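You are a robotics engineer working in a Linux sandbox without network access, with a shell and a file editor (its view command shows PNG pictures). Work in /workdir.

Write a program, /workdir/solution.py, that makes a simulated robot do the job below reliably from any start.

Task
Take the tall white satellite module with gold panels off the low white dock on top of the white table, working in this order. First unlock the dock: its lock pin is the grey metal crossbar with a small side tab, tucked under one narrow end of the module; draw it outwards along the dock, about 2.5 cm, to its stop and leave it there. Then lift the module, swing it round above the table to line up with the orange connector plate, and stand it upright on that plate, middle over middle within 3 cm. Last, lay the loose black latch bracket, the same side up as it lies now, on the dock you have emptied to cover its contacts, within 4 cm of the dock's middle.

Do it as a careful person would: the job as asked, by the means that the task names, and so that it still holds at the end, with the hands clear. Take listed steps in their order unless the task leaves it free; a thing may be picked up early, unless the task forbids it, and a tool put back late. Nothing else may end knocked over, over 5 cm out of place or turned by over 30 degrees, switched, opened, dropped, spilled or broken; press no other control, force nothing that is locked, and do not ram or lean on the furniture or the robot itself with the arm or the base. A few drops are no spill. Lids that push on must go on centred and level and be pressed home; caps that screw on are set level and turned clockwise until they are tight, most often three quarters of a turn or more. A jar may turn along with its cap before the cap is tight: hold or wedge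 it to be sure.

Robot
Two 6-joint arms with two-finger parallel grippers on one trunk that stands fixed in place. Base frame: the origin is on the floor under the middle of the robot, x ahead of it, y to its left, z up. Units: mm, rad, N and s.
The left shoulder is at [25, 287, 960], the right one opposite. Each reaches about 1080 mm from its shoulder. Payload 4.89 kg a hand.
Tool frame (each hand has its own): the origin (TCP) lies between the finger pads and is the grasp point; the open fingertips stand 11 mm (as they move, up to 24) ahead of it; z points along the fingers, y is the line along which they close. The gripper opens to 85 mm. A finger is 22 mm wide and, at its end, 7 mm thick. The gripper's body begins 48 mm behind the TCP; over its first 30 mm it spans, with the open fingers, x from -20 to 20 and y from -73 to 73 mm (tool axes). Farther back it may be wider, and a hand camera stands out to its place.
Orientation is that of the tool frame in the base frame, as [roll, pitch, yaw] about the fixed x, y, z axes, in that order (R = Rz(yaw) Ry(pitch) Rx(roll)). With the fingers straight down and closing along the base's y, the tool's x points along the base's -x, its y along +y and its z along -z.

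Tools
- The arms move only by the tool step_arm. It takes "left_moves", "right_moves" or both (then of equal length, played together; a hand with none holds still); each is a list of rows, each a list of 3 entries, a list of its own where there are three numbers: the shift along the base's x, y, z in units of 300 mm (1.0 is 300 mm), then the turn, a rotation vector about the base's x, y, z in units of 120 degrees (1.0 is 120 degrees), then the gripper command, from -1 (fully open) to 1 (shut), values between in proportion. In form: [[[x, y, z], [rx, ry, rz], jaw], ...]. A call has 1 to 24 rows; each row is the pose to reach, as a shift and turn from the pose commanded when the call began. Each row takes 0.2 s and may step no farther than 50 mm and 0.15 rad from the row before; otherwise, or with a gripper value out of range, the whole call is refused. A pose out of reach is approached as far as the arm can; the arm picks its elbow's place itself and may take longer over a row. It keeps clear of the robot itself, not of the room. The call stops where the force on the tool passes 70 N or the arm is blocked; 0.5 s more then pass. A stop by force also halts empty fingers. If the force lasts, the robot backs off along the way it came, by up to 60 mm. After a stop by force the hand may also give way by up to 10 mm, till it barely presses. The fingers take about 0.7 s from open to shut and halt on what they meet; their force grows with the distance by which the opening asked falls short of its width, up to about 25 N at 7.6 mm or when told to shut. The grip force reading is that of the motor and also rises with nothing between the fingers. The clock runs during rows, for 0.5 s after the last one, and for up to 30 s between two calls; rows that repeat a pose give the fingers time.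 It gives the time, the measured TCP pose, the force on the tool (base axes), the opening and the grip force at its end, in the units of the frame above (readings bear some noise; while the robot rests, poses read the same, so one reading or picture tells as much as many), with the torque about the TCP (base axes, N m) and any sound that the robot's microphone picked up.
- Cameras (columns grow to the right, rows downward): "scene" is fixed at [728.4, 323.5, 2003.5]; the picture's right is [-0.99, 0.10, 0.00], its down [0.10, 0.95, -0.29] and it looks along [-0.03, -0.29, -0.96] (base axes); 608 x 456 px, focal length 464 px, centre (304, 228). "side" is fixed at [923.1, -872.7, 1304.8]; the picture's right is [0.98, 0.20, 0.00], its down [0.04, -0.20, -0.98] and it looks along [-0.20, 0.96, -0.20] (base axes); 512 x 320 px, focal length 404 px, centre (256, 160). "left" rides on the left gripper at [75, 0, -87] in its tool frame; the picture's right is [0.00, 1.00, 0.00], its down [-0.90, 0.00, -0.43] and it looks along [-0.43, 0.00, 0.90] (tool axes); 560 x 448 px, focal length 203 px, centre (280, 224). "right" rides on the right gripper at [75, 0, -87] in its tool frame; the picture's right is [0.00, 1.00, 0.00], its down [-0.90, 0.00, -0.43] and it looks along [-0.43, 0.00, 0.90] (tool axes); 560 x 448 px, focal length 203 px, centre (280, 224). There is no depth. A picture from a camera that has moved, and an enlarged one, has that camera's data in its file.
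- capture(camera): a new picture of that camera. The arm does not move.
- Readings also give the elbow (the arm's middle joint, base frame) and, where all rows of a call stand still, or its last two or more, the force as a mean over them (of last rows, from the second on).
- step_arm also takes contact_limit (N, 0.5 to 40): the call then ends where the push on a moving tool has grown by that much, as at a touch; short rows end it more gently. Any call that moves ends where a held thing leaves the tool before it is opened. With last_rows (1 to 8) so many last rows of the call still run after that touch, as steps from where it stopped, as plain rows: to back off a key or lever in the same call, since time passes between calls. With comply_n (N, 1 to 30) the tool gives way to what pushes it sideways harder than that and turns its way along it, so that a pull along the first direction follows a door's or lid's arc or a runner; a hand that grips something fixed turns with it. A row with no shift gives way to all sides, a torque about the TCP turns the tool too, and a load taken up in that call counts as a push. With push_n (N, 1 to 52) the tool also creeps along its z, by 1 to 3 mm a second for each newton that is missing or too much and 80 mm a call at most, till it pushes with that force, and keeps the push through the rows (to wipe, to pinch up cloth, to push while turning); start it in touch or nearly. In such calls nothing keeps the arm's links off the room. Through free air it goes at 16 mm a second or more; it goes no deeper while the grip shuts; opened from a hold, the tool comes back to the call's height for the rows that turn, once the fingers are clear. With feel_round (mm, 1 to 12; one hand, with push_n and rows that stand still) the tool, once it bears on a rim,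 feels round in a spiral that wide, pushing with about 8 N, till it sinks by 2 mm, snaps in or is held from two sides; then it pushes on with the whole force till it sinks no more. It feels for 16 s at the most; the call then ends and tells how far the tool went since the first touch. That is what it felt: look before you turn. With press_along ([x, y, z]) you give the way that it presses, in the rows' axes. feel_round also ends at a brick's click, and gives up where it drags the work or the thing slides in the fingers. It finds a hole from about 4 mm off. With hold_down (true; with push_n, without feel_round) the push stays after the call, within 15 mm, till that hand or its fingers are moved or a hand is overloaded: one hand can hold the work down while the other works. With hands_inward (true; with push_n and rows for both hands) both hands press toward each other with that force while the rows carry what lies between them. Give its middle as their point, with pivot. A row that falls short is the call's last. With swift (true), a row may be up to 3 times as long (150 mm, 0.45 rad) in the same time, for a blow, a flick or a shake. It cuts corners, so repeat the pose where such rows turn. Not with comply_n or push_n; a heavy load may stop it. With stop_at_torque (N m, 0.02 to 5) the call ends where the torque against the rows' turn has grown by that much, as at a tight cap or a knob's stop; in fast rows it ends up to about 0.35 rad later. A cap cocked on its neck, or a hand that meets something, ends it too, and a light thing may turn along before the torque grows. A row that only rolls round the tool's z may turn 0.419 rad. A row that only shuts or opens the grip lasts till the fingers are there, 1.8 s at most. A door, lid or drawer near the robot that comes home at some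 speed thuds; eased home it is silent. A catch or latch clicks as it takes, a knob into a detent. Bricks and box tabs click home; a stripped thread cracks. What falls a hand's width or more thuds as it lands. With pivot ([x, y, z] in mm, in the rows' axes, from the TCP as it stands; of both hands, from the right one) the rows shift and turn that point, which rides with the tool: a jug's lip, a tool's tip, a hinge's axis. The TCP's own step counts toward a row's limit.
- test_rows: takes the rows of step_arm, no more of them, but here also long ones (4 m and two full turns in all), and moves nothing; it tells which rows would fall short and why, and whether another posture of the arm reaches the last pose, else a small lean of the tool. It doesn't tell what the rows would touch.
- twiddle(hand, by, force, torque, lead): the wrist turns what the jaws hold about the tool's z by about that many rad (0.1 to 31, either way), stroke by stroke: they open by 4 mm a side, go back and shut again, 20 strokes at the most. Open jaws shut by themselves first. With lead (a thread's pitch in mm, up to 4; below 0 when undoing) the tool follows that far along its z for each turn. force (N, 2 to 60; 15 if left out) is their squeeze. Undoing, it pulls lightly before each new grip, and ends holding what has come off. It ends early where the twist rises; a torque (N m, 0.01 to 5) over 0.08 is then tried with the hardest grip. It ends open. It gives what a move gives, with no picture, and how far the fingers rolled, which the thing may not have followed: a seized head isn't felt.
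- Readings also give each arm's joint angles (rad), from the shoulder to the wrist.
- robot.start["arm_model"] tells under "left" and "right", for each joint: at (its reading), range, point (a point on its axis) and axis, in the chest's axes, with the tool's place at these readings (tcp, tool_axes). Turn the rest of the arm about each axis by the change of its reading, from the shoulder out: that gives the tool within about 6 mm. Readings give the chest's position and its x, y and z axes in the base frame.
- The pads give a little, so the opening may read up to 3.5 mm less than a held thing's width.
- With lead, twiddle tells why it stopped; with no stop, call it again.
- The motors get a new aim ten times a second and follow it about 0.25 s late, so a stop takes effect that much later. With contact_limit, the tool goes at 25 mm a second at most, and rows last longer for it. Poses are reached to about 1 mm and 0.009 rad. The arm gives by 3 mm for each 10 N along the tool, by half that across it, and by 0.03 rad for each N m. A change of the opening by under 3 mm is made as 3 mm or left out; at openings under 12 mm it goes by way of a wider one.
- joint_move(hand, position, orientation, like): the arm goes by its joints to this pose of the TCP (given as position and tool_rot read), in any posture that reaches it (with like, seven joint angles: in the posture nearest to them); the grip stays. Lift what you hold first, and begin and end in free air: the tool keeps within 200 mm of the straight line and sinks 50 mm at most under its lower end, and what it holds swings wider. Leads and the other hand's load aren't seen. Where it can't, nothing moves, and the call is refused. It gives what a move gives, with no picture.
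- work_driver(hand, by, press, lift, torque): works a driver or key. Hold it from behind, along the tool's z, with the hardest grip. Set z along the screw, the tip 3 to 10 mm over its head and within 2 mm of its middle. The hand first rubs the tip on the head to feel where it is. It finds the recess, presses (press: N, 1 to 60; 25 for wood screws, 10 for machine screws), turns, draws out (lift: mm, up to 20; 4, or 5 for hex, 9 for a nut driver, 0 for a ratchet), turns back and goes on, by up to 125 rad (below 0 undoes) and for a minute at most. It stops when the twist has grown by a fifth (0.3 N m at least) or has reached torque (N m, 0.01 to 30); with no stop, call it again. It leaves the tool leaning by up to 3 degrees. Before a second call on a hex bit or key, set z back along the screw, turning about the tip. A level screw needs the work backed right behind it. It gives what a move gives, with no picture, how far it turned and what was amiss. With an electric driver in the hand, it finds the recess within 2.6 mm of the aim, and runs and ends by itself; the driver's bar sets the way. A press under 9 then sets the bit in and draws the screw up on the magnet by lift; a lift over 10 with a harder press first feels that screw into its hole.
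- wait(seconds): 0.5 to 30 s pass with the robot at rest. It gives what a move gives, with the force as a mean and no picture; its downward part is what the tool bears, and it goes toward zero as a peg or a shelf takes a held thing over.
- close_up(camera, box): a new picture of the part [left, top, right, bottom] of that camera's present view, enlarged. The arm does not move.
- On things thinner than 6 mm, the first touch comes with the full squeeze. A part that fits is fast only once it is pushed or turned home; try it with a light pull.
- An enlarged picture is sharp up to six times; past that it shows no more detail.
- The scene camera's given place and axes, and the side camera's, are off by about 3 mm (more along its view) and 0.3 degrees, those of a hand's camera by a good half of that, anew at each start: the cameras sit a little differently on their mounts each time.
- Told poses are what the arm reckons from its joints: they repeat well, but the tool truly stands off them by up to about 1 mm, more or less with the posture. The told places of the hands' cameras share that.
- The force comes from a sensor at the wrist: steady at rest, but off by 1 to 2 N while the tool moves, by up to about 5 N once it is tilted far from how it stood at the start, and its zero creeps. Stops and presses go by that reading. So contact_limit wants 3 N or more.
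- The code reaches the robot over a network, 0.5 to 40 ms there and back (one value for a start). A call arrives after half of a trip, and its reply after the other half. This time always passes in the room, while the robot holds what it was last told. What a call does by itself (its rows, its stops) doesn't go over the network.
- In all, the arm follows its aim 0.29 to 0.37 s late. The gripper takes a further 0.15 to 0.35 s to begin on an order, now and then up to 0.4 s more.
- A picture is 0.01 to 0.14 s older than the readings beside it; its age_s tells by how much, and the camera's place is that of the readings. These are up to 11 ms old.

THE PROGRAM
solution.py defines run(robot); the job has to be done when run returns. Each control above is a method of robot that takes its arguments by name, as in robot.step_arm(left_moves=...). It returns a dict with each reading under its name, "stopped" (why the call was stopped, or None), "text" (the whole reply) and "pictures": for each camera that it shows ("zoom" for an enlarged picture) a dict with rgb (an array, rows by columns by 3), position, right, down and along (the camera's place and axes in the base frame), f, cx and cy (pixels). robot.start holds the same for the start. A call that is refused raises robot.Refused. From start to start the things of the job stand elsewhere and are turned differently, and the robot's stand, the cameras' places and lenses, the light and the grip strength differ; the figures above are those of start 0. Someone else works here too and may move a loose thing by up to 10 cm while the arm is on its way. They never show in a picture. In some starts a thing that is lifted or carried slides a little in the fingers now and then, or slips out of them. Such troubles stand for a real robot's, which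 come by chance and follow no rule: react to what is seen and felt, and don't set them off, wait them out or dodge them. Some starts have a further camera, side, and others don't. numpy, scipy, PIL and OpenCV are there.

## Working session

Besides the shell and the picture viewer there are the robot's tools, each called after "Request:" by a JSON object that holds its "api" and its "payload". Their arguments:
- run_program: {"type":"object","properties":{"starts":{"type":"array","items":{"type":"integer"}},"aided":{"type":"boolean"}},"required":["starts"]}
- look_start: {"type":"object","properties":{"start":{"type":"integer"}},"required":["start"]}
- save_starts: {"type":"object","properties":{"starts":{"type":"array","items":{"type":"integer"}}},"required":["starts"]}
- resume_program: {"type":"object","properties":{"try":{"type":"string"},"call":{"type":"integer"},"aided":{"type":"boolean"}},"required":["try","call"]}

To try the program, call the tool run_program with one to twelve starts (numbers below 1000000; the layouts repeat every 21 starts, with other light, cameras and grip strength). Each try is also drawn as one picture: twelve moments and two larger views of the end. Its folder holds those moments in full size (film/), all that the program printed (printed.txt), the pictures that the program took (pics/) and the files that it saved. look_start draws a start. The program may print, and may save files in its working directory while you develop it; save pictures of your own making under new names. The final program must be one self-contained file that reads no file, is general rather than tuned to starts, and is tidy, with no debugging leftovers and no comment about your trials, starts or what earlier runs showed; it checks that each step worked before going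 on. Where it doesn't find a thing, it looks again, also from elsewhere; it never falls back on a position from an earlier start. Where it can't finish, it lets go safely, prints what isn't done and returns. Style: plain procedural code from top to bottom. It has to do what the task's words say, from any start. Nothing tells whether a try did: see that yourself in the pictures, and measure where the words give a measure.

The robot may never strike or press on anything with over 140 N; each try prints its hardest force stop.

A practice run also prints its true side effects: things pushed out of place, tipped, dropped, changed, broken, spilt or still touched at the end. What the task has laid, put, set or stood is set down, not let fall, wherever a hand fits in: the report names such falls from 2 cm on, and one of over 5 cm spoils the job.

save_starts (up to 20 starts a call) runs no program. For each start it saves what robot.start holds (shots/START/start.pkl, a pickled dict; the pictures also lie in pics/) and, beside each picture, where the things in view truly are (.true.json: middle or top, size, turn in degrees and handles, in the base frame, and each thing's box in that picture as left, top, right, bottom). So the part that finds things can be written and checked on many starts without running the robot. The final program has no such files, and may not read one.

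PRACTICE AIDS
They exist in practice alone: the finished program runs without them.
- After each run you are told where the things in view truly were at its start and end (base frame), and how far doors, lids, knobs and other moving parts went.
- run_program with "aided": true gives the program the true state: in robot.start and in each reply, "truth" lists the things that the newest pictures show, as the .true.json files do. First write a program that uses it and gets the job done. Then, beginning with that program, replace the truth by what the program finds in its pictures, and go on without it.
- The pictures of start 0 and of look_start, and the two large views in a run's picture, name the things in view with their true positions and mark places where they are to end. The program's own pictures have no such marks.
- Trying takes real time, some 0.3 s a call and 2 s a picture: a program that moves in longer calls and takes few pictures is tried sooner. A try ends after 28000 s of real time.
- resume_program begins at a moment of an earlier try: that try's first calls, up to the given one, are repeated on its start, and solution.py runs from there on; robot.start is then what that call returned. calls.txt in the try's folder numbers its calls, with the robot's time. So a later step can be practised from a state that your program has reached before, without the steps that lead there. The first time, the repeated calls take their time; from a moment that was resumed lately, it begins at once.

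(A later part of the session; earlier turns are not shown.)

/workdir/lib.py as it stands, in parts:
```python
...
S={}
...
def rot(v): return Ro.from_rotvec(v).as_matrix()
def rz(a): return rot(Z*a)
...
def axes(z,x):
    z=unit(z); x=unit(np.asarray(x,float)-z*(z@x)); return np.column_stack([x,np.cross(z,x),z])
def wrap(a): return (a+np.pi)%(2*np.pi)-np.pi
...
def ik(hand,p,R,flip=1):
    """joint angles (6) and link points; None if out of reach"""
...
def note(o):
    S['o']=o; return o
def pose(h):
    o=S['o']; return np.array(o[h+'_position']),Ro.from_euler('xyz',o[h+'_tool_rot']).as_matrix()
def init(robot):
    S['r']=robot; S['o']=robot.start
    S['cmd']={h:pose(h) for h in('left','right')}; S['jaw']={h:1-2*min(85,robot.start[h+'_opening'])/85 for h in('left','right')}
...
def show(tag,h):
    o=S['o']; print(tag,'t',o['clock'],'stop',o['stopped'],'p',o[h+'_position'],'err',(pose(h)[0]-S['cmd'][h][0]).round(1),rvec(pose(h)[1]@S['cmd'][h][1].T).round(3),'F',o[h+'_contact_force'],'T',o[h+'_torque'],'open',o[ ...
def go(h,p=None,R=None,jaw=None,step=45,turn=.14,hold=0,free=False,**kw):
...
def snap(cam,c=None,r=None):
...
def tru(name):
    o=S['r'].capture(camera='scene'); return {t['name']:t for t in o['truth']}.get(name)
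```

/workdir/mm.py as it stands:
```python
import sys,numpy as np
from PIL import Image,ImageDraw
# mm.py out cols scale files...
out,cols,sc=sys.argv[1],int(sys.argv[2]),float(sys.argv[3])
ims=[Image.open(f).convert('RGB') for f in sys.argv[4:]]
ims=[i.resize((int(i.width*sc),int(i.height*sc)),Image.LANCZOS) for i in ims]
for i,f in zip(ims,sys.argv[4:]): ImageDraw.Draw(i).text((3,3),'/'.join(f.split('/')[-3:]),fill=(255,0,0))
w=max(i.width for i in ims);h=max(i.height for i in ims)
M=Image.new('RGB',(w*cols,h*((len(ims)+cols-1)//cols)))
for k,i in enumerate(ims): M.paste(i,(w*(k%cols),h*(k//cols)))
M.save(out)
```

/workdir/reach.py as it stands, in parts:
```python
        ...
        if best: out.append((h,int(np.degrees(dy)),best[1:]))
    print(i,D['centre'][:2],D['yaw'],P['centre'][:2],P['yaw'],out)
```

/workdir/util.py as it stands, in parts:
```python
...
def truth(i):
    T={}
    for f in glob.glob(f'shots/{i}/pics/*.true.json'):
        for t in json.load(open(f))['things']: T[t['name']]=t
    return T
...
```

View /workdir/v/a.png

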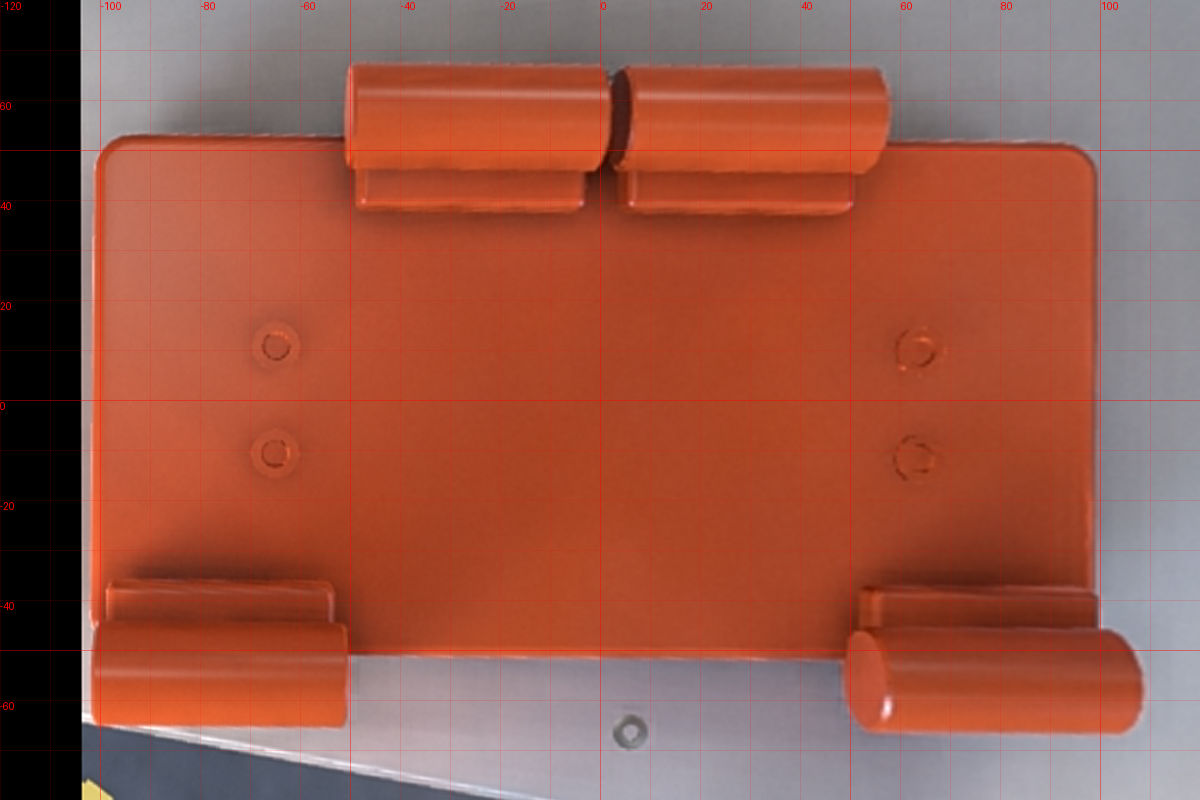

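```bash
cd /workdir; cat > e7.py <<'E'
def run(robot):
    init(robot)
    h='left'
    M=rz(np.radians(-62.3)); u,v=M[:,0],M[:,1]; c=np.array([815,447,0.])
    al=np.radians(25); z=v*np.sin(al)-Z*np.cos(al); R=axes(z,u)
    bar=c-45.5*v+1215*Z
    go(h,bar-z*70,R,jaw=50,free=True)
    go(h,bar-z*11,R,step=20,free=True)
    go(h,jaw=0); show(' shut',h)
    go(h,bar-z*11+Z*60,step=8,hold=2); show(' lift',h)
    d=tru('satellite module'); print(d['centre'],d['tilt'])
    p,R=pose(h); loc=M.T@(p-np.array(d['centre'])); G=M.T@R
    P=tru('spare connector plate'); M=rz(np.radians(P['yaw'])); c=np.array(P['centre'])*[1,1,0]
    go(h,c+M@loc+Z*1160,M@G,step=30,free=True)
    for off in((0,0),(2,0),(-2,0),(5,0),(-5,0),(15,0),(0,12),(0,-12),(0,25)):
        p=c+M@(loc+[*off,0])+Z*(125+972)
        go(h,p,M@G,step=20,free=True); go(h,p,M@G,step=20,free=True)
        o=note(robot.step_arm(left_moves=[[[0,0,-1.5*k/300],[0,0,0],1] for k in range(1,25)],contact_limit=5))
        d=tru('satellite module'); P=tru('spare connector plate')
        print(off,'foot',round(pose(h)[0][2]-loc[2]-125,1),(M.T@(np.array(d['centre'])-P['centre'])).round(1),d['tilt'],d['yaw'],P['centre'],o[h+'_contact_force'],o[h+'_torque'])
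        if off==(0,0): snap(h)
        go(h,p,M@G,step=20,free=True)
E
cat lib.py e7.py > solution.py; python3 -m py_compile solution.py
```

```text
(no output)
```

Request:
{"api": "resume_program", "payload": {"try": "014_start47", "call": 6, "aided": true}}

```text
start 47: the program ran to its end; ended at 70 s after 62 calls; force stops 0; side effects: module is still touched; picture: runs/015_start47/film.png
truly, at the start (base frame, mm): corner dock lock pin middle [832.0, 383.0, 985.0], slid to 26.0 (shut 0.0, open 26.0); satellite module middle [815.0, 447.0, 1100.0], turned -62.0 degrees; spare connector plate middle [474.0, 581.0, 942.0], turned -52.0 degrees; small latch bracket middle [717.0, 267.0, 930.0], turned 67.0 degrees; corner dock middle [815.0, 447.0, 956.0], turned -62.0 degrees
truly, at the end (base frame, mm): corner dock lock pin middle [844.0, 360.0, 985.0], slid to -0.0 (shut 0.0, open 26.0); satellite module middle [487.0, 591.0, 1090.0], turned -52.0 degrees; spare connector plate middle [472.0, 579.0, 942.0], turned -54.0 degrees; small latch bracket middle [717.0, 267.0, 930.0], turned 67.0 degrees; corner dock middle [815.0, 447.0, 956.0], turned -62.0 degrees; corner dock contact block middle [815.0, 447.0, 984.0], slid to -0.0 (shut 0.0, open 3.0)
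truly, parts that move: corner dock lock pin slides from 0 (shut) to 26 (open) mm: 26 at the start, -0 to 26 on the way, -0 at the end; corner dock contact block slides from 0 (shut) to 3 (open) mm: -0 at the start, -0 to -0 on the way, -0 at the end
 shut t 16.5 stop None p [770.7, 423.8, 1223.7] err [ 0.1  0.1 -1.3] [-0.001  0.002  0.   ] F [-1.8, 0.3, 1.1] T [-0.22, 0.01, -0.03] open 24.3 40.7
 lift t 20.0 stop None p [770.7, 423.8, 1284.9] err [ 0.1  0.1 -0.1] [0.004 0.002 0.001] F [-0.7, 0.9, -13.4] T [-0.46, 0.51, -0.05] open 24.3 40.8
[815.0, 448.0, 1161.0] 0
(0, 0) foot 963.3 [ -0.8   0.6 147. ] 1 -52.0 [474.0, 581.0, 942.0] [-0.4, 0.4, -10.8] [-0.5, 0.49, -0.04]
(2, 0) foot 964.0 [  1.4   0.2 147. ] 0 -52.0 [474.0, 581.0, 942.0] [-0.9, 0.6, -11.0] [-0.64, 0.2, -0.05]
(-2, 0) foot 964.3 [ -2.6  -1.7 147. ] 0 -52.0 [474.0, 581.0, 942.0] [-1.8, 0.4, -10.8] [-0.55, 0.29, -0.03]
(5, 0) foot 964.0 [  4.2   0.5 147. ] 0 -52.0 [474.0, 581.0, 942.0] [-0.8, 1.0, -10.9] [-0.62, 0.41, -0.05]
(-5, 0) foot 964.2 [ -4.8  -1.3 147. ] 0 -52.0 [474.0, 581.0, 942.0] [-1.7, 1.3, -11.1] [-0.57, 0.25, -0.12]
(15, 0) foot 964.4 [ 14.4  -1.1 148. ] 0 -52.0 [474.0, 581.0, 942.0] [-0.2, 1.3, -10.9] [-0.52, 0.4, 0.0]
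(0, 12) foot 947.1 [  0.   11.4 130. ] 0 -52.0 [474.0, 581.0, 942.0] [-1.2, 0.8, -10.6] [-0.55, 0.26, -0.02]
(0, -12) foot 957.4 [  0.4 -20.6 134. ] 4 -52.0 [474.0, 581.0, 942.0] [-0.8, 0.1, -11.3] [-0.35, 0.14, -0.07]
(0, 25) foot 956.8 [ -0.   17.8 133. ] 4 -52.0 [474.0, 580.0, 942.0] [-0.3, 0.4, -11.5] [-0.18, 0.09, -0.05]
```

```bash
cd /workdir; grep -n "" runs/015_start47/calls.txt | sed -n 7,18p | tr '\n' ';'; python3 - <<'E'
s=open('e7.py').read()
s=s.replace("((0,0),(2,0),(-2,0),(5,0),(-5,0),(15,0),(0,12),(0,-12),(0,25))","((0,13),(3,13),(-3,13),(6,13),(-6,13),(12,13),(-25,13),(0,9),(0,6),(0,3),(0,-3),(0,-6),(0,17))")
s=s.replace("        p=c+M@(loc+[*off,0])+Z*(125+972)\n","        d=tru('satellite module'); P=tru('spare connector plate'); p=pose(h)[0]+(np.array(P['centre'])-d['centre'])*[1,1,0]+M@[*off,0]; p[2]=loc[2]+125+972\n")
s=s.replace("if off==(0,0): snap(h)","if off==(0,13): snap('side',c+Z*960,140); snap('scene',c+Z*960,140)")
s=s.replace(",P['centre'],o[h+'_contact_force'],o[h+'_torque']",",P['yaw']")
open('e7.py','w').write(s)
E
cat lib.py e7.py > solution.py; python3 -m py_compile solution.py
```

```text
7:7 13.4 s step_arm;8:8 14.6 s step_arm;9:9 16.5 s step_arm;10:10 20.0 s step_arm;11:11 20.0 s capture;12:12 20.0 s capture;13:13 23.0 s step_arm;14:14 24.4 s step_arm;15:15 25.2 s step_arm;16:16 27.4 s step_arm;17:17 27.4 s capture;18:18 27.4 s capture;
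```

Request:
{"api": "resume_program", "payload": {"try": "014_start47", "call": 6, "aided": true}}

```text
start 47: the program ran to its end; ended at 139 s after 115 calls; force stops 0; side effects: satellite module was let fall 3 cm into its place; picture: runs/016_start47/film.png
truly, at the start (base frame, mm): corner dock lock pin middle [832.0, 383.0, 985.0], slid to 26.0 (shut 0.0, open 26.0); satellite module middle [815.0, 447.0, 1100.0], turned -62.0 degrees; spare connector plate middle [474.0, 581.0, 942.0], turned -52.0 degrees; small latch bracket middle [717.0, 267.0, 930.0], turned 67.0 degrees; corner dock middle [815.0, 447.0, 956.0], turned -62.0 degrees
truly, at the end (base frame, mm): corner dock lock pin middle [844.0, 361.0, 985.0], slid to 0.1 (shut 0.0, open 26.0); satellite module middle [797.0, 443.0, 1103.0], turned -60.0 degrees; spare connector plate middle [474.0, 581.0, 942.0], turned -52.0 degrees; small latch bracket middle [717.0, 267.0, 930.0], turned 67.0 degrees; corner dock middle [815.0, 447.0, 956.0], turned -62.0 degrees
truly, parts that move: corner dock lock pin slides from 0 (shut) to 26 (open) mm: 26 at the start, -0 to 26 on the way, 0.1 at the end
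 shut t 16.5 stop None p [770.7, 423.8, 1223.7] err [ 0.1  0.1 -1.3] [-0.001  0.002  0.   ] F [-1.8, 0.3, 1.1] T [-0.22, 0.01, -0.03] open 24.3 40.7
   TEXT ['stopped in row 8 (left hand): the held thing left the tool; the commanded pose is now the measured one']
 lift t 18.5 stop stopped in row 8 (left hand): the held thing left the tool; the commanded pose is now the measured one p [771.1, 423.8, 1282.9] err [0. 0. 0.] [0. 0. 0.] F [-0.7, 0.4, 0.4] T [-0.08, -0.04, -0.02] open 0.0 32.7
[797.0, 443.0, 1103.0] 2
(0, 13) foot 936.2 [307.6 169.6 161. ] 2 -60.0 -52.0
(3, 13) foot 935.5 [307.6 169.6 161. ] 2 -60.0 -52.0
(-3, 13) foot 934.9 [307.6 169.6 161. ] 2 -60.0 -52.0
(6, 13) foot 906.8 [307.6 169.6 161. ] 2 -60.0 -52.0
(-6, 13) foot 874.6 [307.6 169.6 161. ] 2 -60.0 -52.0
(12, 13) foot 844.6 [307.6 169.6 161. ] 2 -60.0 -52.0
(-25, 13) foot 815.2 [307.6 169.6 161. ] 2 -60.0 -52.0
(0, 9) foot 787.6 [307.6 169.6 161. ] 2 -60.0 -52.0
(0, 6) foot 760.9 [307.6 169.6 161. ] 2 -60.0 -52.0
(0, 3) foot 735.3 [307.6 169.6 161. ] 2 -60.0 -52.0
(0, -3) foot 709.3 [307.6 169.6 161. ] 2 -60.0 -52.0
(0, -6) foot 684.9 [307.6 169.6 161. ] 2 -60.0 -52.0
(0, 17) foot 659.8 [307.6 169.6 161. ] 2 -60.0 -52.0
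```

```bash
cd /workdir; ls runs/016_start47/film runs/016_start47/pics | head -40 | tr '\n' ' '; python3 mm.py v/a.png 3 1 $(ls runs/016_start47/film/*.png | sed -n '2,4p')
```

```text
runs/016_start47/film: 00_9s.png 01_32s.png 02_44s.png 03_63s.png 04_78s.png 05_94s.png 06_103s.png 07_112s.png 08_122s.png 09_130s.png 10_131s.png 11_139s.png  runs/016_start47/pics: 015_scene.json 015_scene.png 016_scene.json 016_scene.png 018_scene.json 018_scene.png 019_scene.json 019_scene.png 024_scene.json 024_scene.png 025_scene.json 025_scene.png 026_side.json 026_side.png 027_zoom.json 027_zoom.png 028_scene.json 028_scene.png 029_zoom.json 029_zoom.png 031_scene.json 031_scene.png 032_scene.json 032_scene.png 037_scene.json 
```

View /workdir/v/a.png

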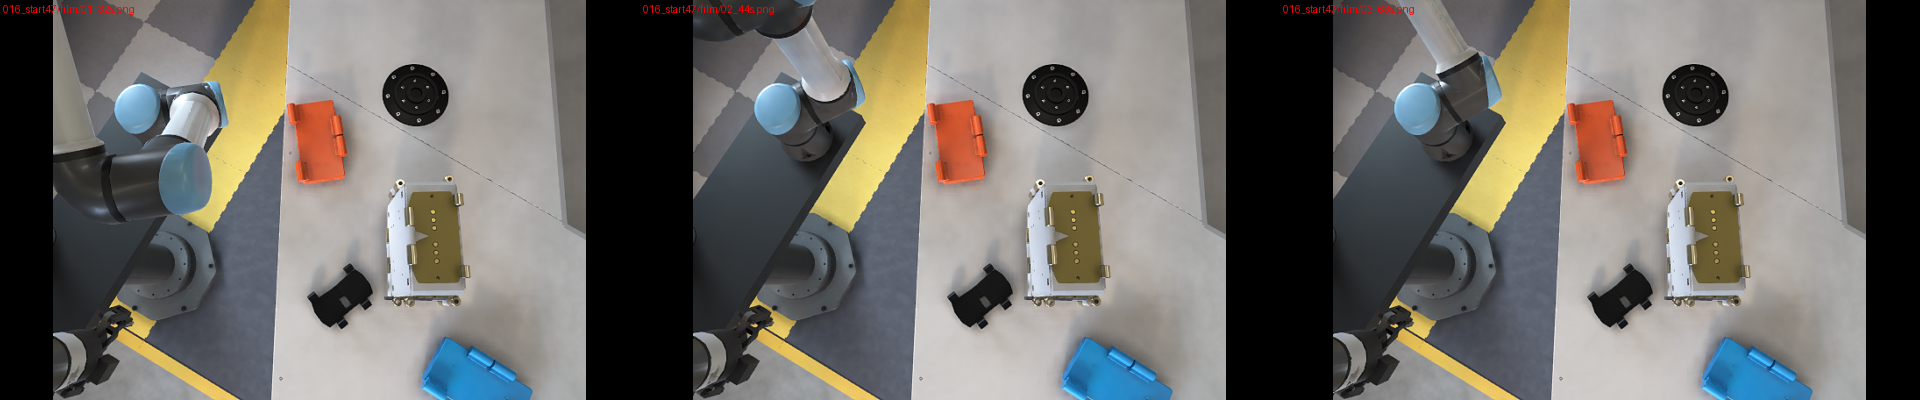

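Request:
{"api": "resume_program", "payload": {"try": "015_start47", "call": 6, "aided": true}}

```text
start 47: the program ran to its end; ended at 95 s after 115 calls; force stops 0; side effects: module is still touched; picture: runs/017_start47/film.png
truly, at the start (base frame, mm): corner dock lock pin middle [832.0, 383.0, 985.0], slid to 26.0 (shut 0.0, open 26.0); satellite module middle [815.0, 447.0, 1100.0], turned -62.0 degrees; spare connector plate middle [474.0, 581.0, 942.0], turned -52.0 degrees; small latch bracket middle [717.0, 267.0, 930.0], turned 67.0 degrees; corner dock middle [815.0, 447.0, 956.0], turned -62.0 degrees
truly, at the end (base frame, mm): corner dock lock pin middle [844.0, 360.0, 985.0], slid to -0.0 (shut 0.0, open 26.0); satellite module middle [485.0, 589.0, 1096.0], turned -52.0 degrees; spare connector plate middle [470.0, 579.0, 942.0], turned -54.0 degrees; small latch bracket middle [717.0, 267.0, 930.0], turned 67.0 degrees; corner dock middle [815.0, 447.0, 956.0], turned -62.0 degrees
truly, parts that move: corner dock lock pin slides from 0 (shut) to 26 (open) mm: 26 at the start, -0 to 26 on the way, -0 at the end; corner dock contact block slides from 0 (shut) to 3 (open) mm: -0 at the start, -0 to -0 on the way, -0 at the end
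 shut t 16.5 stop None p [770.7, 423.8, 1223.7] err [ 0.1  0.1 -1.3] [-0.001  0.002  0.   ] F [-1.8, 0.3, 1.1] T [-0.22, 0.01, -0.03] open 24.3 40.7
 lift t 20.0 stop None p [770.7, 423.8, 1284.9] err [ 0.1  0.1 -0.1] [0.004 0.002 0.001] F [-0.7, 0.9, -13.4] T [-0.46, 0.51, -0.05] open 24.3 40.8
[815.0, 448.0, 1161.0] 0
(0, 13) foot 963.7 [ -1.6  12.6 147. ] 1 -52.0 -52.0
(3, 13) foot 947.0 [  3.3  13.9 130. ] 0 -52.0 -52.0
(-3, 13) foot 963.4 [ -3.   12.5 147. ] 1 -52.0 -52.0
(6, 13) foot 963.6 [  4.7  14.1 147. ] 1 -52.0 -52.0
(-6, 13) foot 963.8 [ -6.7  14.1 147. ] 0 -52.0 -52.0
(12, 13) foot 963.6 [ 11.9  13.6 147. ] 0 -52.0 -52.0
(-25, 13) foot 963.6 [-25.3  14.7 147. ] 0 -52.0 -52.0
(0, 9) foot 947.0 [  1.    9.4 130. ] 0 -52.0 -52.0
(0, 6) foot 947.0 [  1.2   8.  130. ] 0 -52.0 -54.0
(0, 3) foot 964.6 [ -0.3   2.8 147. ] 0 -52.0 -54.0
(0, -3) foot 964.6 [  0.5  -4.2 147. ] 0 -52.0 -54.0
(0, -6) foot 964.7 [ -0.7  -5.8 148. ] 0 -52.0 -54.0
(0, 17) foot 947.2 [  0.7  17.2 130. ] 0 -52.0 -54.0
```

```bash
cd /workdir; cat > e8.py <<'E'
def run(robot):
    init(robot)
    h='left'
    for a,g,dep in ((0,0,15),(8,0,13),(15,0,11),(22,0,8),(30,0,5),(40,0,2),(50,0,2),(15,30,16),(30,30,12)):
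        d=tru('satellite module'); M=rz(np.radians(d['yaw'])); u,v=M[:,0],M[:,1]; c=np.array(d['centre'])*[1,1,0]
        al=np.radians(a); z0=v*np.sin(al)-Z*np.cos(al); z=z0*np.cos(np.radians(g))+u*np.sin(np.radians(g)); R=axes(z,u)
        bar=c-45.5*v+(d['centre'][2]+115)*Z
        go(h,bar-z*60,R,jaw=50,free=True)
        go(h,bar-z*(dep+4),R,jaw=36,step=20,free=True)
        T0=np.array(S['o'][h+'_torque']); F0=np.array(S['o'][h+'_contact_force'])
        go(h,bar-z*dep,R,free=True)
        go(h,jaw=0); o=S['o']
        print((a,g,dep),d['centre'],d['tilt'],'shut',o[h+'_opening'],(M.T@(o[h+'_contact_force']-F0)).round(1),'depth',round((bar-pose(h)[0])@z,1))
        for k in range(2):
            o=go(h,S['cmd'][h][0]+Z*8,step=2,hold=3)
            d=tru('satellite module'); print('     ',(np.array(d['centre'])-c)@M//1,d['tilt'],o[h+'_opening'],(M.T@(o[h+'_contact_force']-F0)).round(1),(M.T@(o[h+'_torque']-T0)).round(2))
        go(h,S['cmd'][h][0]-Z*16,step=4)
        go(h,jaw=50); go(h,bar-z*60)
E
cat lib.py e8.py > solution.py; python3 -m py_compile solution.py
```

```text
(no output)
```

Request:
{"api": "resume_program", "payload": {"try": "008_start5", "call": 6, "aided": true}}

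```text
start 5: the program ran to its end; ended at 139 s after 108 calls; force stops 0; side effects: module tipped; picture: runs/018_start5/film.png
truly, at the start (base frame, mm): corner dock lock pin middle [832.0, 383.0, 985.0], slid to 26.0 (shut 0.0, open 26.0); satellite module middle [815.0, 447.0, 1100.0], turned -62.0 degrees; spare connector plate middle [474.0, 581.0, 942.0], turned -52.0 degrees; small latch bracket middle [717.0, 267.0, 930.0], turned 67.0 degrees; corner dock middle [815.0, 447.0, 956.0], turned -62.0 degrees
truly, at the end (base frame, mm): corner dock lock pin middle [844.0, 360.0, 985.0], slid to 0.0 (shut 0.0, open 26.0); satellite module middle [566.0, 328.0, 979.0], turned -57.0 degrees; spare connector plate middle [474.0, 581.0, 942.0], turned -52.0 degrees; small latch bracket middle [728.0, 264.0, 930.0], turned 57.0 degrees; corner dock middle [815.0, 447.0, 956.0], turned -62.0 degrees; corner dock contact block middle [815.0, 447.0, 984.0], slid to -0.0 (shut 0.0, open 3.0)
truly, parts that move: corner dock lock pin slides from 0 (shut) to 26 (open) mm: 26 at the start, -0 to 26 on the way, 0 at the end; corner dock contact block slides from 0 (shut) to 3 (open) mm: -0 at the start, -0 to -0 on the way, -0 at the end
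(0, 0, 15) [815.0, 447.0, 1100.0] 0 shut 17.9 [0.5 3.1 2.4] depth 16.6
      [  -4.   -2. 1101.] 1 17.9 [  1.2   1.  -12.1] [-0.27 -0.06 -0.12]
      [  -4.  -17. 1107.] 9 19.9 [ -0.3   0.4 -13.3] [-0.39 -0.09  0.01]
(8, 0, 13) [790.0, 437.0, 1100.0] 0 shut 20.4 [ 0.3 -2.3  3.4] depth 14.5
      [   0.    0. 1102.] 1 19.9 [  0.9   0.2 -13.2] [-0.5   0.03  0.02]
      [   0.  -17. 1107.] 9 22.4 [  0.7  -0.5 -10.6] [-0.4   0.16  0.04]
(15, 0, 11) [595.0, 339.0, 996.0] 102 shut 0.0 [ 0.6 -0.8  0.2] depth 11.0
      [ -4. -31. 979.] 94 0.0 [ 0.7 -0.2 -0.3] [0.03 0.08 0.01]
      [ -4. -31. 979.] 94 0.0 [ 0.3 -0.4 -1. ] [0.08 0.04 0.  ]
(22, 0, 8) [566.0, 328.0, 979.0] 94 shut 0.0 [-0.1 -0.2 -1. ] depth 8.0
      [  0.   0. 979.] 94 0.0 [ 0.1 -0.3 -1.2] [0.1  0.03 0.  ]
      [  0.   0. 979.] 94 0.0 [ 0.5  0.2 -1.2] [0.04 0.06 0.01]
(30, 0, 5) [566.0, 328.0, 979.0] 94 shut 0.0 [ 0.2 -0.6 -0.1] depth 5.3
      [  0.   0. 979.] 94 0.0 [ 0.3  0.6 -1.3] [0.01 0.07 0.03]
      [  0.   0. 979.] 94 0.0 [ 0.1 -0.3 -0.5] [0.05 0.04 0.02]
(40, 0, 2) [566.0, 328.0, 979.0] 94 shut 0.0 [-0.1 -0.5  0.2] depth 1.6
      [  0.   0. 979.] 94 0.0 [-0.6 -0.4 -0.2] [ 0.07 -0.06 -0.07]
      [  0.   0. 979.] 94 0.0 [-0.9 -0.6  0. ] [ 0.06 -0.1  -0.09]
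(50, 0, 2) [566.0, 328.0, 979.0] 94 shut 0.0 [-0.5 -0.5 -0.6] depth 2.1
      [  0.   0. 979.] 94 0.0 [-0.5 -0.4 -1. ] [ 0.14 -0.03 -0.07]
      [  0.   0. 979.] 94 0.0 [-0.2  0.4 -1.2] [ 0.1  -0.02 -0.03]
(15, 30, 16) [566.0, 328.0, 979.0] 94 shut 0.0 [-0.3  0.5 -0.1] depth 16.3
      [  0.   0. 979.] 94 0.0 [ 0.2  0.3 -0.5] [-0.01 -0.01 -0.05]
      [  0.   0. 979.] 94 0.0 [-0.2  0.1 -0.5] [ 0.01 -0.06 -0.03]
(30, 30, 12) [566.0, 328.0, 979.0] 94 shut 0.0 [-0.3  0.2 -0.4] depth 11.8
      [  0.   0. 979.] 94 0.0 [ 0.4 -0.1 -0.4] [0.04 0.03 0.01]
      [  0.   0. 979.] 94 0.0 [-0.2  1.  -0.1] [-0.08 -0.02 -0.11]
```

```bash
cd /workdir; tail -5 runs/017_start47/calls.txt | tr '\n' ';'; cat > e9.py <<'E'
def run(robot):
    init(robot)
    h='left'; S['jaw'][h]=1
    go(h,pose(h)[0]-Z*4,step=2); go(h,jaw=45); p,R=pose(h); go(h,p-R[:,2]*60); go(h,p-R[:,2]*60+Z*60)
    d=tru('satellite module'); print(d['centre'],d['tilt'])
    M=rz(np.radians(-62.3)); c=np.array([815,447,0.]); u,v=M[:,0],M[:,1]
    R=axes(-Z,-v)
    go(h,c+Z*1300-v*30,R,jaw=85,free=True); go(h,c+Z*1130-v*30,R,free=True); snap(h,c+Z*985,160); snap('side',c+Z*980,150); snap('scene',c+Z*980,150)
    def probe(M,c,R,a,dist,tag):
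        p=c+M@np.array(a,float)-R[:,2]*24
        go(h,p,R,jaw=0,free=True); go(h,p,R,free=True)
        o=note(robot.step_arm(left_moves=[[[0,0,-dist*k/20/300],[0,0,0],1] for k in range(1,21)],contact_limit=3))
        q=pose(h); print(tag,(M.T@(q[0]+q[1][:,2]*24-c)).round(1),bool(o['stopped']))
        go(h,p,R,free=True)
    R=axes(-Z,-u)
    for a in ((0,0),(30,0),(65,0),(0,-30),(0,45),(66,-45),(-95,0)): probe(M,c,R,(*a,1015),45,'dock')
    d=tru('small latch bracket'); B=rz(np.radians(d['yaw'])); b=np.array(d['centre'])*[1,1,0]
    R=axes(-Z,-B[:,0])
    go(h,b+Z*1070,R,jaw=85,free=True); snap(h,b+Z*930,110); snap('side',b+Z*930,110)
    for a in ((40,5),(0,30),(55,46)): probe(B,b,R,(*a,955),40,'br')
    go(h,b+B[:,1]*2+Z*1000,R,jaw=85,free=True); go(h,b+B[:,1]*2+Z*939,R,step=15,free=True); show('at',h)
    go(h,jaw=0); show('shut',h); snap(h,b+Z*930,90)
    go(h,b+B[:,1]*2+Z*1040,R,step=20,hold=3); show('up',h)
    R=axes(-Z,u if u@R[:,0]>0 else -u)
    go(h,c+Z*1030,R,step=30,free=True)
    o=note(robot.step_arm(left_moves=[[[0,0,-1.5*k/300],[0,0,0],1] for k in range(1,25)],contact_limit=3)); S['cmd'][h]=pose(h); show('down',h)
    go(h,jaw=85); go(h,c+Z*1130-v*30); d=tru('small latch bracket'); print(d); snap(h,c+Z*985,160); snap('side',c+Z*980,150)
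E
cat lib.py e9.py > solution.py; python3 -m py_compile solution.py
```

```text
117 89.2 s step_arm;118 93.7 s step_arm;119 93.7 s capture;120 93.7 s capture;121 94.7 s step_arm;
```

Request:
{"api": "resume_program", "payload": {"try": "017_start47", "call": 118, "aided": true}}

```text
start 47: the program ran to its end; ended at 186 s after 68 calls; force stops 0; side effects: spare bracket was dropped, not set down; small latch bracket was let fall 7 cm into its place; picture: runs/019_start47/film.png
truly, at the start (base frame, mm): corner dock lock pin middle [832.0, 383.0, 985.0], slid to 26.0 (shut 0.0, open 26.0); satellite module middle [815.0, 447.0, 1100.0], turned -62.0 degrees; spare connector plate middle [474.0, 581.0, 942.0], turned -52.0 degrees; small latch bracket middle [717.0, 267.0, 930.0], turned 67.0 degrees; corner dock middle [815.0, 447.0, 956.0], turned -62.0 degrees
truly, at the end (base frame, mm): corner dock lock pin middle [844.0, 360.0, 985.0], slid to -0.0 (shut 0.0, open 26.0); satellite module middle [470.0, 591.0, 1072.0], turned -49.0 degrees; spare connector plate middle [487.0, 605.0, 942.0], turned -50.0 degrees; small latch bracket middle [701.0, 379.0, 930.0], turned 127.0 degrees; corner dock middle [815.0, 447.0, 956.0], turned -62.0 degrees; corner dock contact block middle [815.0, 447.0, 984.0], slid to -0.0 (shut 0.0, open 3.0); connector plate middle [1080.0, 247.0, 942.0], turned -2.0 degrees
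truly, parts that move: corner dock lock pin slides from 0 (shut) to 26 (open) mm: 26 at the start, -0 to 26 on the way, -0 at the end; corner dock contact block slides from 0 (shut) to 3 (open) mm: -0 at the start, -0 to 2.4 on the way, -0 at the end
[476.0, 585.0, 1077.0] 7
dock [ 6.000e-01 -7.000e-01  9.926e+02] True
dock [ 2.980e+01 -1.000e-01  9.927e+02] True
dock [ 6.580e+01 -2.000e-01  9.751e+02] True
dock [ 9.000e-01 -2.980e+01  9.752e+02] True
dock [-3.000e-01  4.500e+01  9.931e+02] True
dock [ 66.  -44.9 993.1] True
dock [-9.440e+01 -1.000e-01  9.881e+02] True
br [ 39.2   4.5 927.9] True
br [-1.00e-01  3.05e+01  9.28e+02] True
   TEXT ['the left forearm leant on something, up to 10 N']
br [ 54.6  43.5 943.6] True
   TEXT ['the left forearm leant on something, up to 17 N', 'hardest press of base, trunk or arm so far: 78 N', 'stops so far: 1']
   TEXT ['hardest press of base, trunk or arm so far: 78 N', 'stops so far: 1']
   TEXT ['hardest press of base, trunk or arm so far: 78 N', 'stops so far: 1']
at t 172.5 stop None p [715.3, 268.1, 939.1] err [0.1 0.3 0.1] [-0.002 -0.001  0.005] F [-0.3, 0.5, 0.5] T [-0.06, -0.01, -0.01] open 85.1 0.1
   TEXT ['hardest press of base, trunk or arm so far: 78 N', 'stops so far: 1']
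shut t 174.2 stop None p [715.4, 268.2, 939.0] err [0.2 0.4 0. ] [-0.002 -0.001  0.005] F [-0.3, 0.7, 0.5] T [-0.07, -0.03, 0.0] open 68.5 40.2
   TEXT ['hardest press of base, trunk or arm so far: 78 N', 'stops so far: 1']
up t 176.7 stop None p [715.6, 268.1, 1039.5] err [ 0.4  0.3 -0.5] [-0.002 -0.001  0.005] F [0.0, 0.6, -0.7] T [-0.06, 0.0, -0.01] open 68.5 40.1
   TEXT ['hardest press of base, trunk or arm so far: 78 N', 'stops so far: 1', 'stopped in row 7 (left hand): the held thing left the tool; the commanded pose is now the measured one']
down t 182.8 stop stopped in row 19 (left hand): the force on the tool changed by as much as was asked; the commanded pose now lies on the row's line, as far along as the tool got p [803.0, 427.5, 1008.2] err [0. 0. 0.] [0. 0. 0.] F [-1.3, -0.7, 1.3] T [0.04, 0.06, 0.01] open 0.0 32.7
   TEXT ['hardest press of base, trunk or arm so far: 78 N', 'stops so far: 1']
   TEXT ['hardest press of base, trunk or arm so far: 78 N', 'stops so far: 1']
{'name': 'small latch bracket', 'centre': [701.0, 379.0, 930.0], 'size': [148.0, 111.0, 21.0], 'yaw': 127.0, 'tilt': 0, 'foot_top_z': [920.0, 940.0]}
```

```bash
cd /workdir; python3 mm.py v/a.png 4 0.85 $(ls runs/019_start47/pics/*zoom.png) $(ls runs/019_start47/film/*.png | sed -n '7p;9p;11p;12p')
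```

```text
(no output)
```

View /workdir/v/a.png

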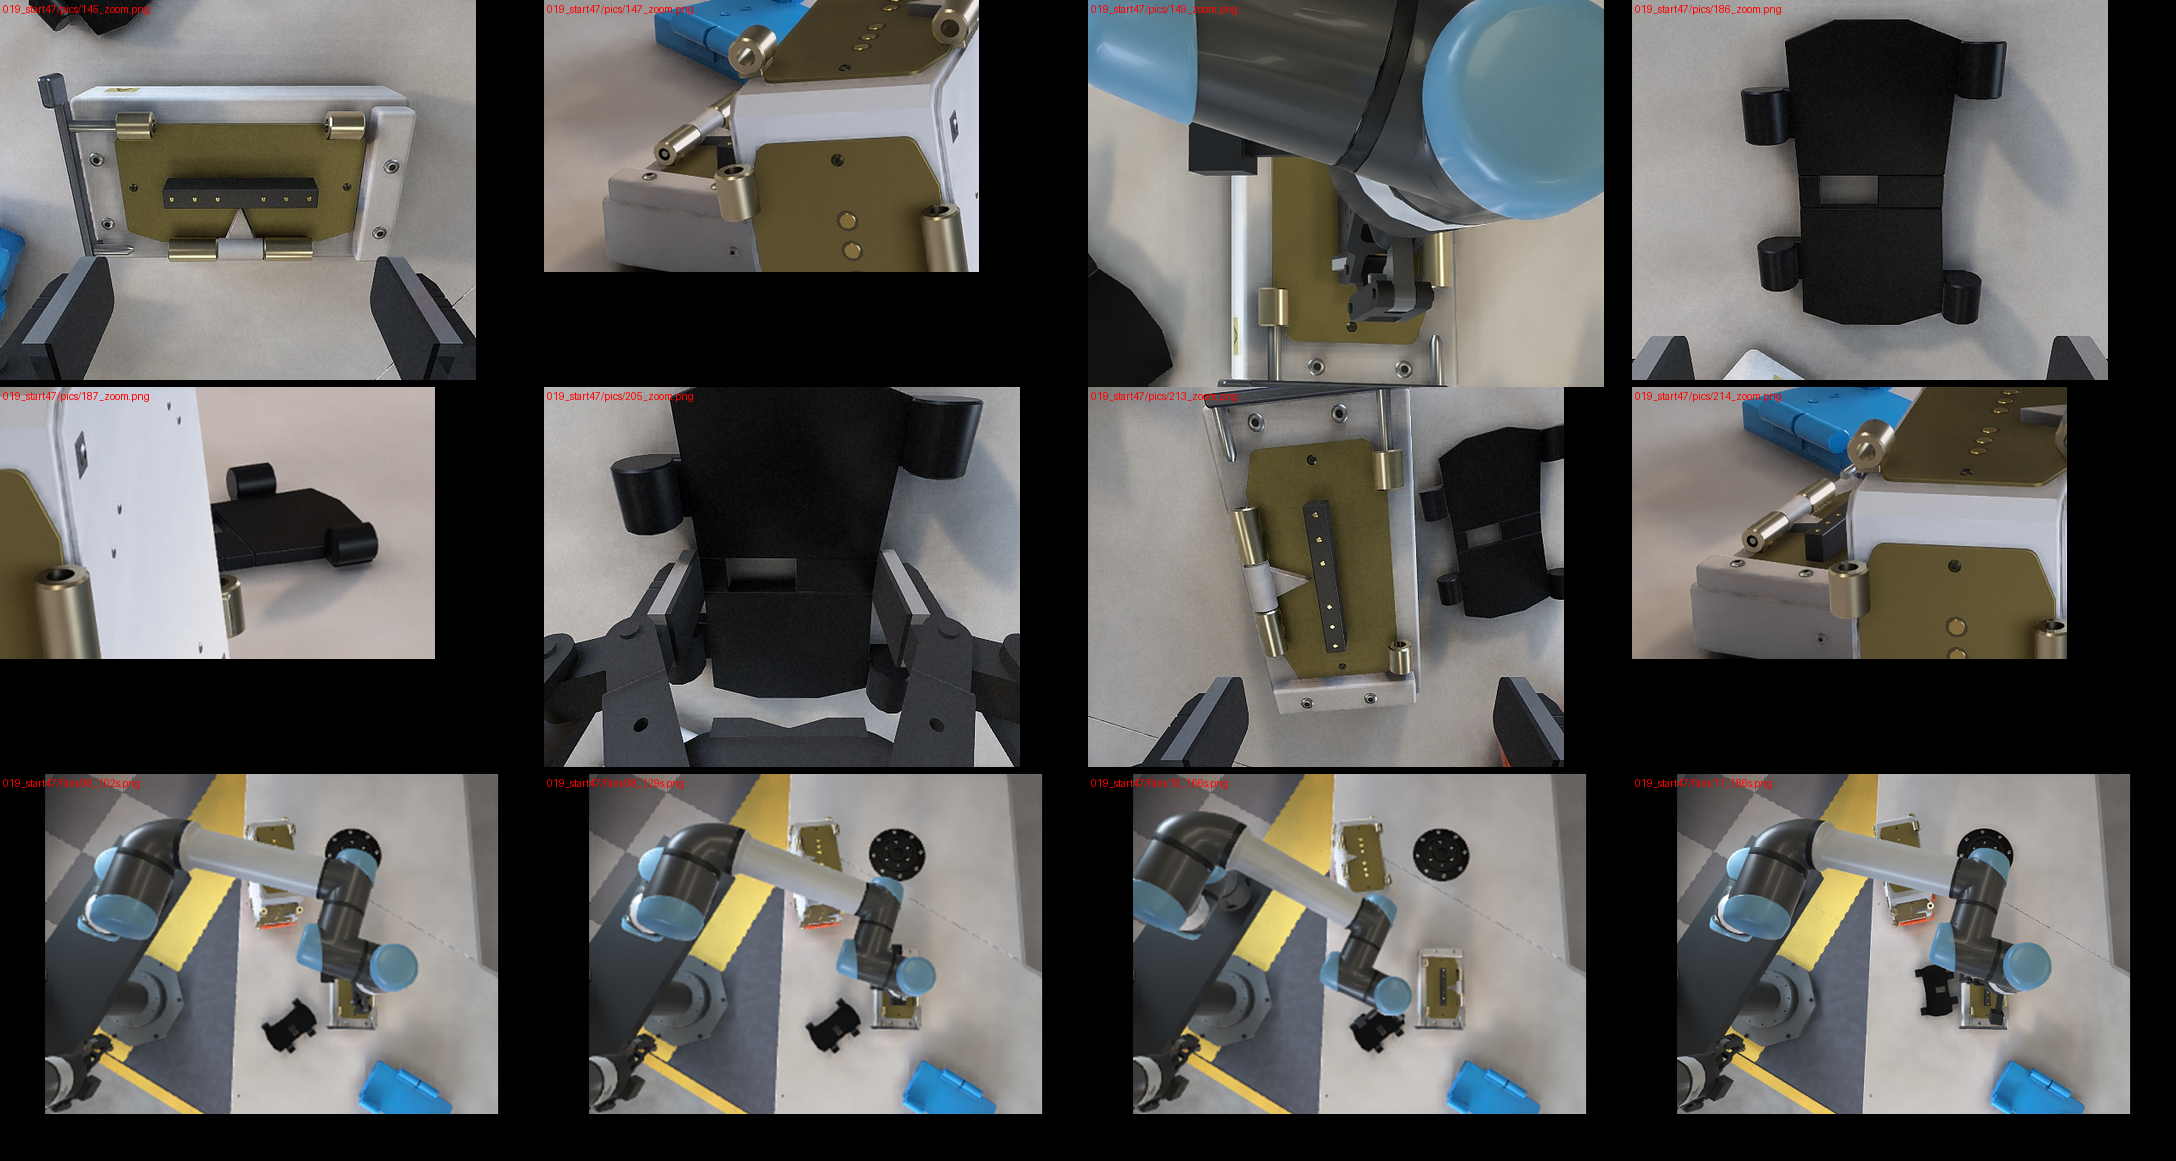

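```bash
cd /workdir; cat > reach.py <<'E'
from lib import *
from util import *
def T(R=np.eye(3),p=(0,0,0)):
    A=np.eye(4);A[:3,:3]=R;A[:3,3]=p;return A
def grasp(al,ga):
    al,ga=np.radians([al,ga])
    v=np.array([0,1.,0]);u=np.array([1.,0,0])
    z=v*np.sin(al)-Z*np.cos(al); z=z*np.cos(ga)+u*np.sin(ga); return T(axes(z,u),np.array([0,-45.5,115])-12*z)
def roll(th,e=55): return T(p=(0,e,-125))@T(rot([-np.radians(th),0,0]))@T(p=(0,-e,125))
def d(h,A):
    r=ik(h,A[:3,3],A[:3,:3])
    if r is None or abs(np.sin(r[0][4]))<0.25: return 999
    return r[2]
for i in range(21):
    t=truth(i); D=t['corner dock']; P=t['spare connector plate']
    M0=T(rz(np.radians(D['yaw'])),D['centre'][:2]+[1100]); M1=T(rz(np.radians(P['yaw'])),P['centre'][:2]+[1072])@T(p=(0,12,0))
    print(i,D['centre'][:2],P['centre'][:2],int(np.degrees(wrap(np.radians(P['yaw']-D['yaw'])))))
    for h in('right','left'):
        res={}
        for al in range(0,61,5):
          for ga in range(-50,51,10):
            G=grasp(al,ga); c=al+abs(ga)*.5
            a=d(h,M0@G)<810
            pk=a and d(h,T(p=(0,0,30))@M0@roll(14)@G)<810
            pk2=a and d(h,T(p=(0,0,30))@M0@T(p=(0,-45,0))@roll(14)@G)<810
            pl=d(h,M1@G)<810 and d(h,T(p=(0,0,25))@M1@roll(14,42)@G)<810
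            for k,ok in (('up',a),('pick',pk),('pick2',pk2),('place',pl),('both',pk and pl),('both2',pk2 and pl)):
                if ok and (k not in res or c<res[k][0]): res[k]=(c,al,ga)
        if res: print('    ',h,' '.join(f'{k}{v[1:]}' for k,v in sorted(res.items())))
E
python3 reach.py
```

```text
0 [963.0, -118.0] [848.0, 316.0] 15
     right pick(45, -50) pick2(30, -50) up(0, -50)
     left place(30, 0) up(50, 10)
1 [892.0, 94.0] [812.0, 670.0] 29
     right pick(45, -50) pick2(30, -50) up(0, -50)
     left both(50, 0) both2(45, 0) pick(50, 0) pick2(45, 0) place(30, 0) up(20, 0)
2 [892.0, -189.0] [779.0, 361.0] 57
     right pick(20, -50) pick2(5, -50) up(0, -30)
     left place(0, 20) up(50, 0)
3 [1034.0, -189.0] [967.0, 184.0] 35
     right pick2(60, -20) up(30, -30)
     left place(40, 50)
4 [892.0, -189.0] [764.0, 268.0] 75
     right pick(20, -50) pick2(5, -50) up(0, -30)
     left place(0, 10) up(50, 0)
5 [815.0, 447.0] [474.0, 581.0] 9
     left both(0, 50) both2(0, 40) pick(0, 50) pick2(0, 40) place(0, 0) up(0, 0)
6 [892.0, -189.0] [700.0, 91.0] 77
     right both(45, -10) both2(40, -10) pick(20, -50) pick2(5, -50) place(10, 50) up(0, -30)
     left place(0, 0) up(50, 0)
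7 [822.0, -472.0] [813.0, 3.0] -2
     right both(20, -40) both2(5, -50) pick(25, -10) pick2(20, 0) place(0, -50) up(0, 0)
     left place(40, 10)
8 [915.0, 247.0] [585.0, 409.0] -4
     right place(55, -40)
     left both(10, 50) both2(0, 50) pick(10, 50) pick2(0, 50) place(0, 0) up(0, 30)
9 [893.0, -401.0] [774.0, 88.0] 26
     right both(25, -50) both2(25, -50) pick(40, 0) pick2(30, -10) place(25, -50) up(10, 0)
     left place(0, 50)
10 [963.0, -47.0] [855.0, 360.0] -11
     right pick(50, -50) pick2(35, -50) up(5, -50)
     left place(0, -50) up(45, 0)
11 [797.0, 35.0] [903.0, 341.0] 24
     right pick(0, -30) pick2(0, -30) up(0, -30)
     left both(5, -50) both2(5, -50) pick(0, -50) pick2(0, -40) place(5, -50) up(0, -20)
12 [892.0, -260.0] [740.0, 139.0] -108
     right pick(20, -50) pick2(5, -50) up(0, -30)
     left place(0, 0) up(60, 20)
13 [822.0, -472.0] [870.0, 78.0] -71
     right both2(5, -50) pick(25, -10) pick2(20, 0) place(0, -50) up(0, 0)
     left place(0, -40)
14 [892.0, -543.0] [853.0, -1.0] -116
     right pick(40, 0) pick2(35, 0) up(10, 0)
     left place(0, -30)
15 [1034.0, -189.0] [942.0, 349.0] 147
     right pick2(60, -20) up(30, -30)
     left place(0, 40)
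16 [893.0, -259.0] [752.0, 192.0] -63
     right both(20, -50) both2(10, -50) pick(20, -50) pick2(10, -50) place(0, -40) up(0, -30)
     left place(0, -10) up(60, 20)
17 [893.0, -330.0] [778.0, 210.0] 63
     right both(60, 0) both2(60, 0) pick(20, -50) pick2(10, -50) place(60, 0) up(10, 0)
     left place(0, 20)
18 [822.0, 164.0] [695.0, 575.0] -47
     right pick(30, -50) pick2(15, -50) up(0, -50)
     left both(35, 0) both2(30, 0) pick(35, 0) pick2(30, 0) place(0, 0) up(5, 0)
19 [892.0, 94.0] [757.0, 552.0] -49
     right pick(45, -50) pick2(30, -50) up(0, -50)
     left both(50, 0) both2(45, 0) pick(50, 0) pick2(45, 0) place(0, 0) up(20, 0)
20 [892.0, -189.0] [901.0, 403.0] -149
     right pick(20, -50) pick2(5, -50) up(0, -30)
     left up(50, 0)
```

Request:
{"api": "save_starts", "payload": {"starts": [100,101,102,103,104,105,106,107,108,109,110,111,112,113,114,115,116,117,118,119]}}

```text
shots/100: start.pkl, pics/000_scene.true.json, pics/000_right.true.json, pics/000_left.true.json, pics/000_side.true.json
shots/101: start.pkl, pics/000_scene.true.json, pics/000_right.true.json, pics/000_left.true.json, pics/000_side.true.json
shots/102: start.pkl, pics/000_scene.true.json, pics/000_right.true.json, pics/000_left.true.json, pics/000_side.true.json
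shots/103: start.pkl, pics/000_scene.true.json, pics/000_right.true.json, pics/000_left.true.json, pics/000_side.true.json
shots/104: start.pkl, pics/000_scene.true.json, pics/000_right.true.json, pics/000_left.true.json, pics/000_side.true.json
shots/105: start.pkl, pics/000_scene.true.json, pics/000_right.true.json, pics/000_left.true.json, pics/000_side.true.json
shots/106: start.pkl, pics/000_scene.true.json, pics/000_right.true.json, pics/000_left.true.json, pics/000_side.true.json
shots/107: start.pkl, pics/000_scene.true.json, pics/000_right.true.json, pics/000_left.true.json, pics/000_side.true.json
shots/108: start.pkl, pics/000_scene.true.json, pics/000_right.true.json, pics/000_left.true.json, pics/000_side.true.json
shots/109: start.pkl, pics/000_scene.true.json, pics/000_right.true.json, pics/000_left.true.json, pics/000_side.true.json
shots/110: start.pkl, pics/000_scene.true.json, pics/000_right.true.json, pics/000_left.true.json, pics/000_side.true.json
shots/111: start.pkl, pics/000_scene.true.json, pics/000_right.true.json, pics/000_left.true.json, pics/000_side.true.json
shots/112: start.pkl, pics/000_scene.true.json, pics/000_right.true.json, pics/000_left.true.json, pics/000_side.true.json
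shots/113: start.pkl, pics/000_scene.true.json, pics/000_right.true.json, pics/000_left.true.json, pics/000_side.true.json
shots/114: start.pkl, pics/000_scene.true.json, pics/000_right.true.json, pics/000_left.true.json, pics/000_side.true.json
shots/115: start.pkl, pics/000_scene.true.json, pics/000_right.true.json, pics/000_left.true.json, pics/000_side.true.json
shots/116: start.pkl, pics/000_scene.true.json, pics/000_right.true.json, pics/000_left.true.json, pics/000_side.true.json
shots/117: start.pkl, pics/000_scene.true.json, pics/000_right.true.json, pics/000_left.true.json, pics/000_side.true.json
shots/118: start.pkl, pics/000_scene.true.json, pics/000_right.true.json, pics/000_left.true.json, pics/000_side.true.json
shots/119: start.pkl, pics/000_scene.true.json, pics/000_right.true.json, pics/000_left.true.json, pics/000_side.true.json
```

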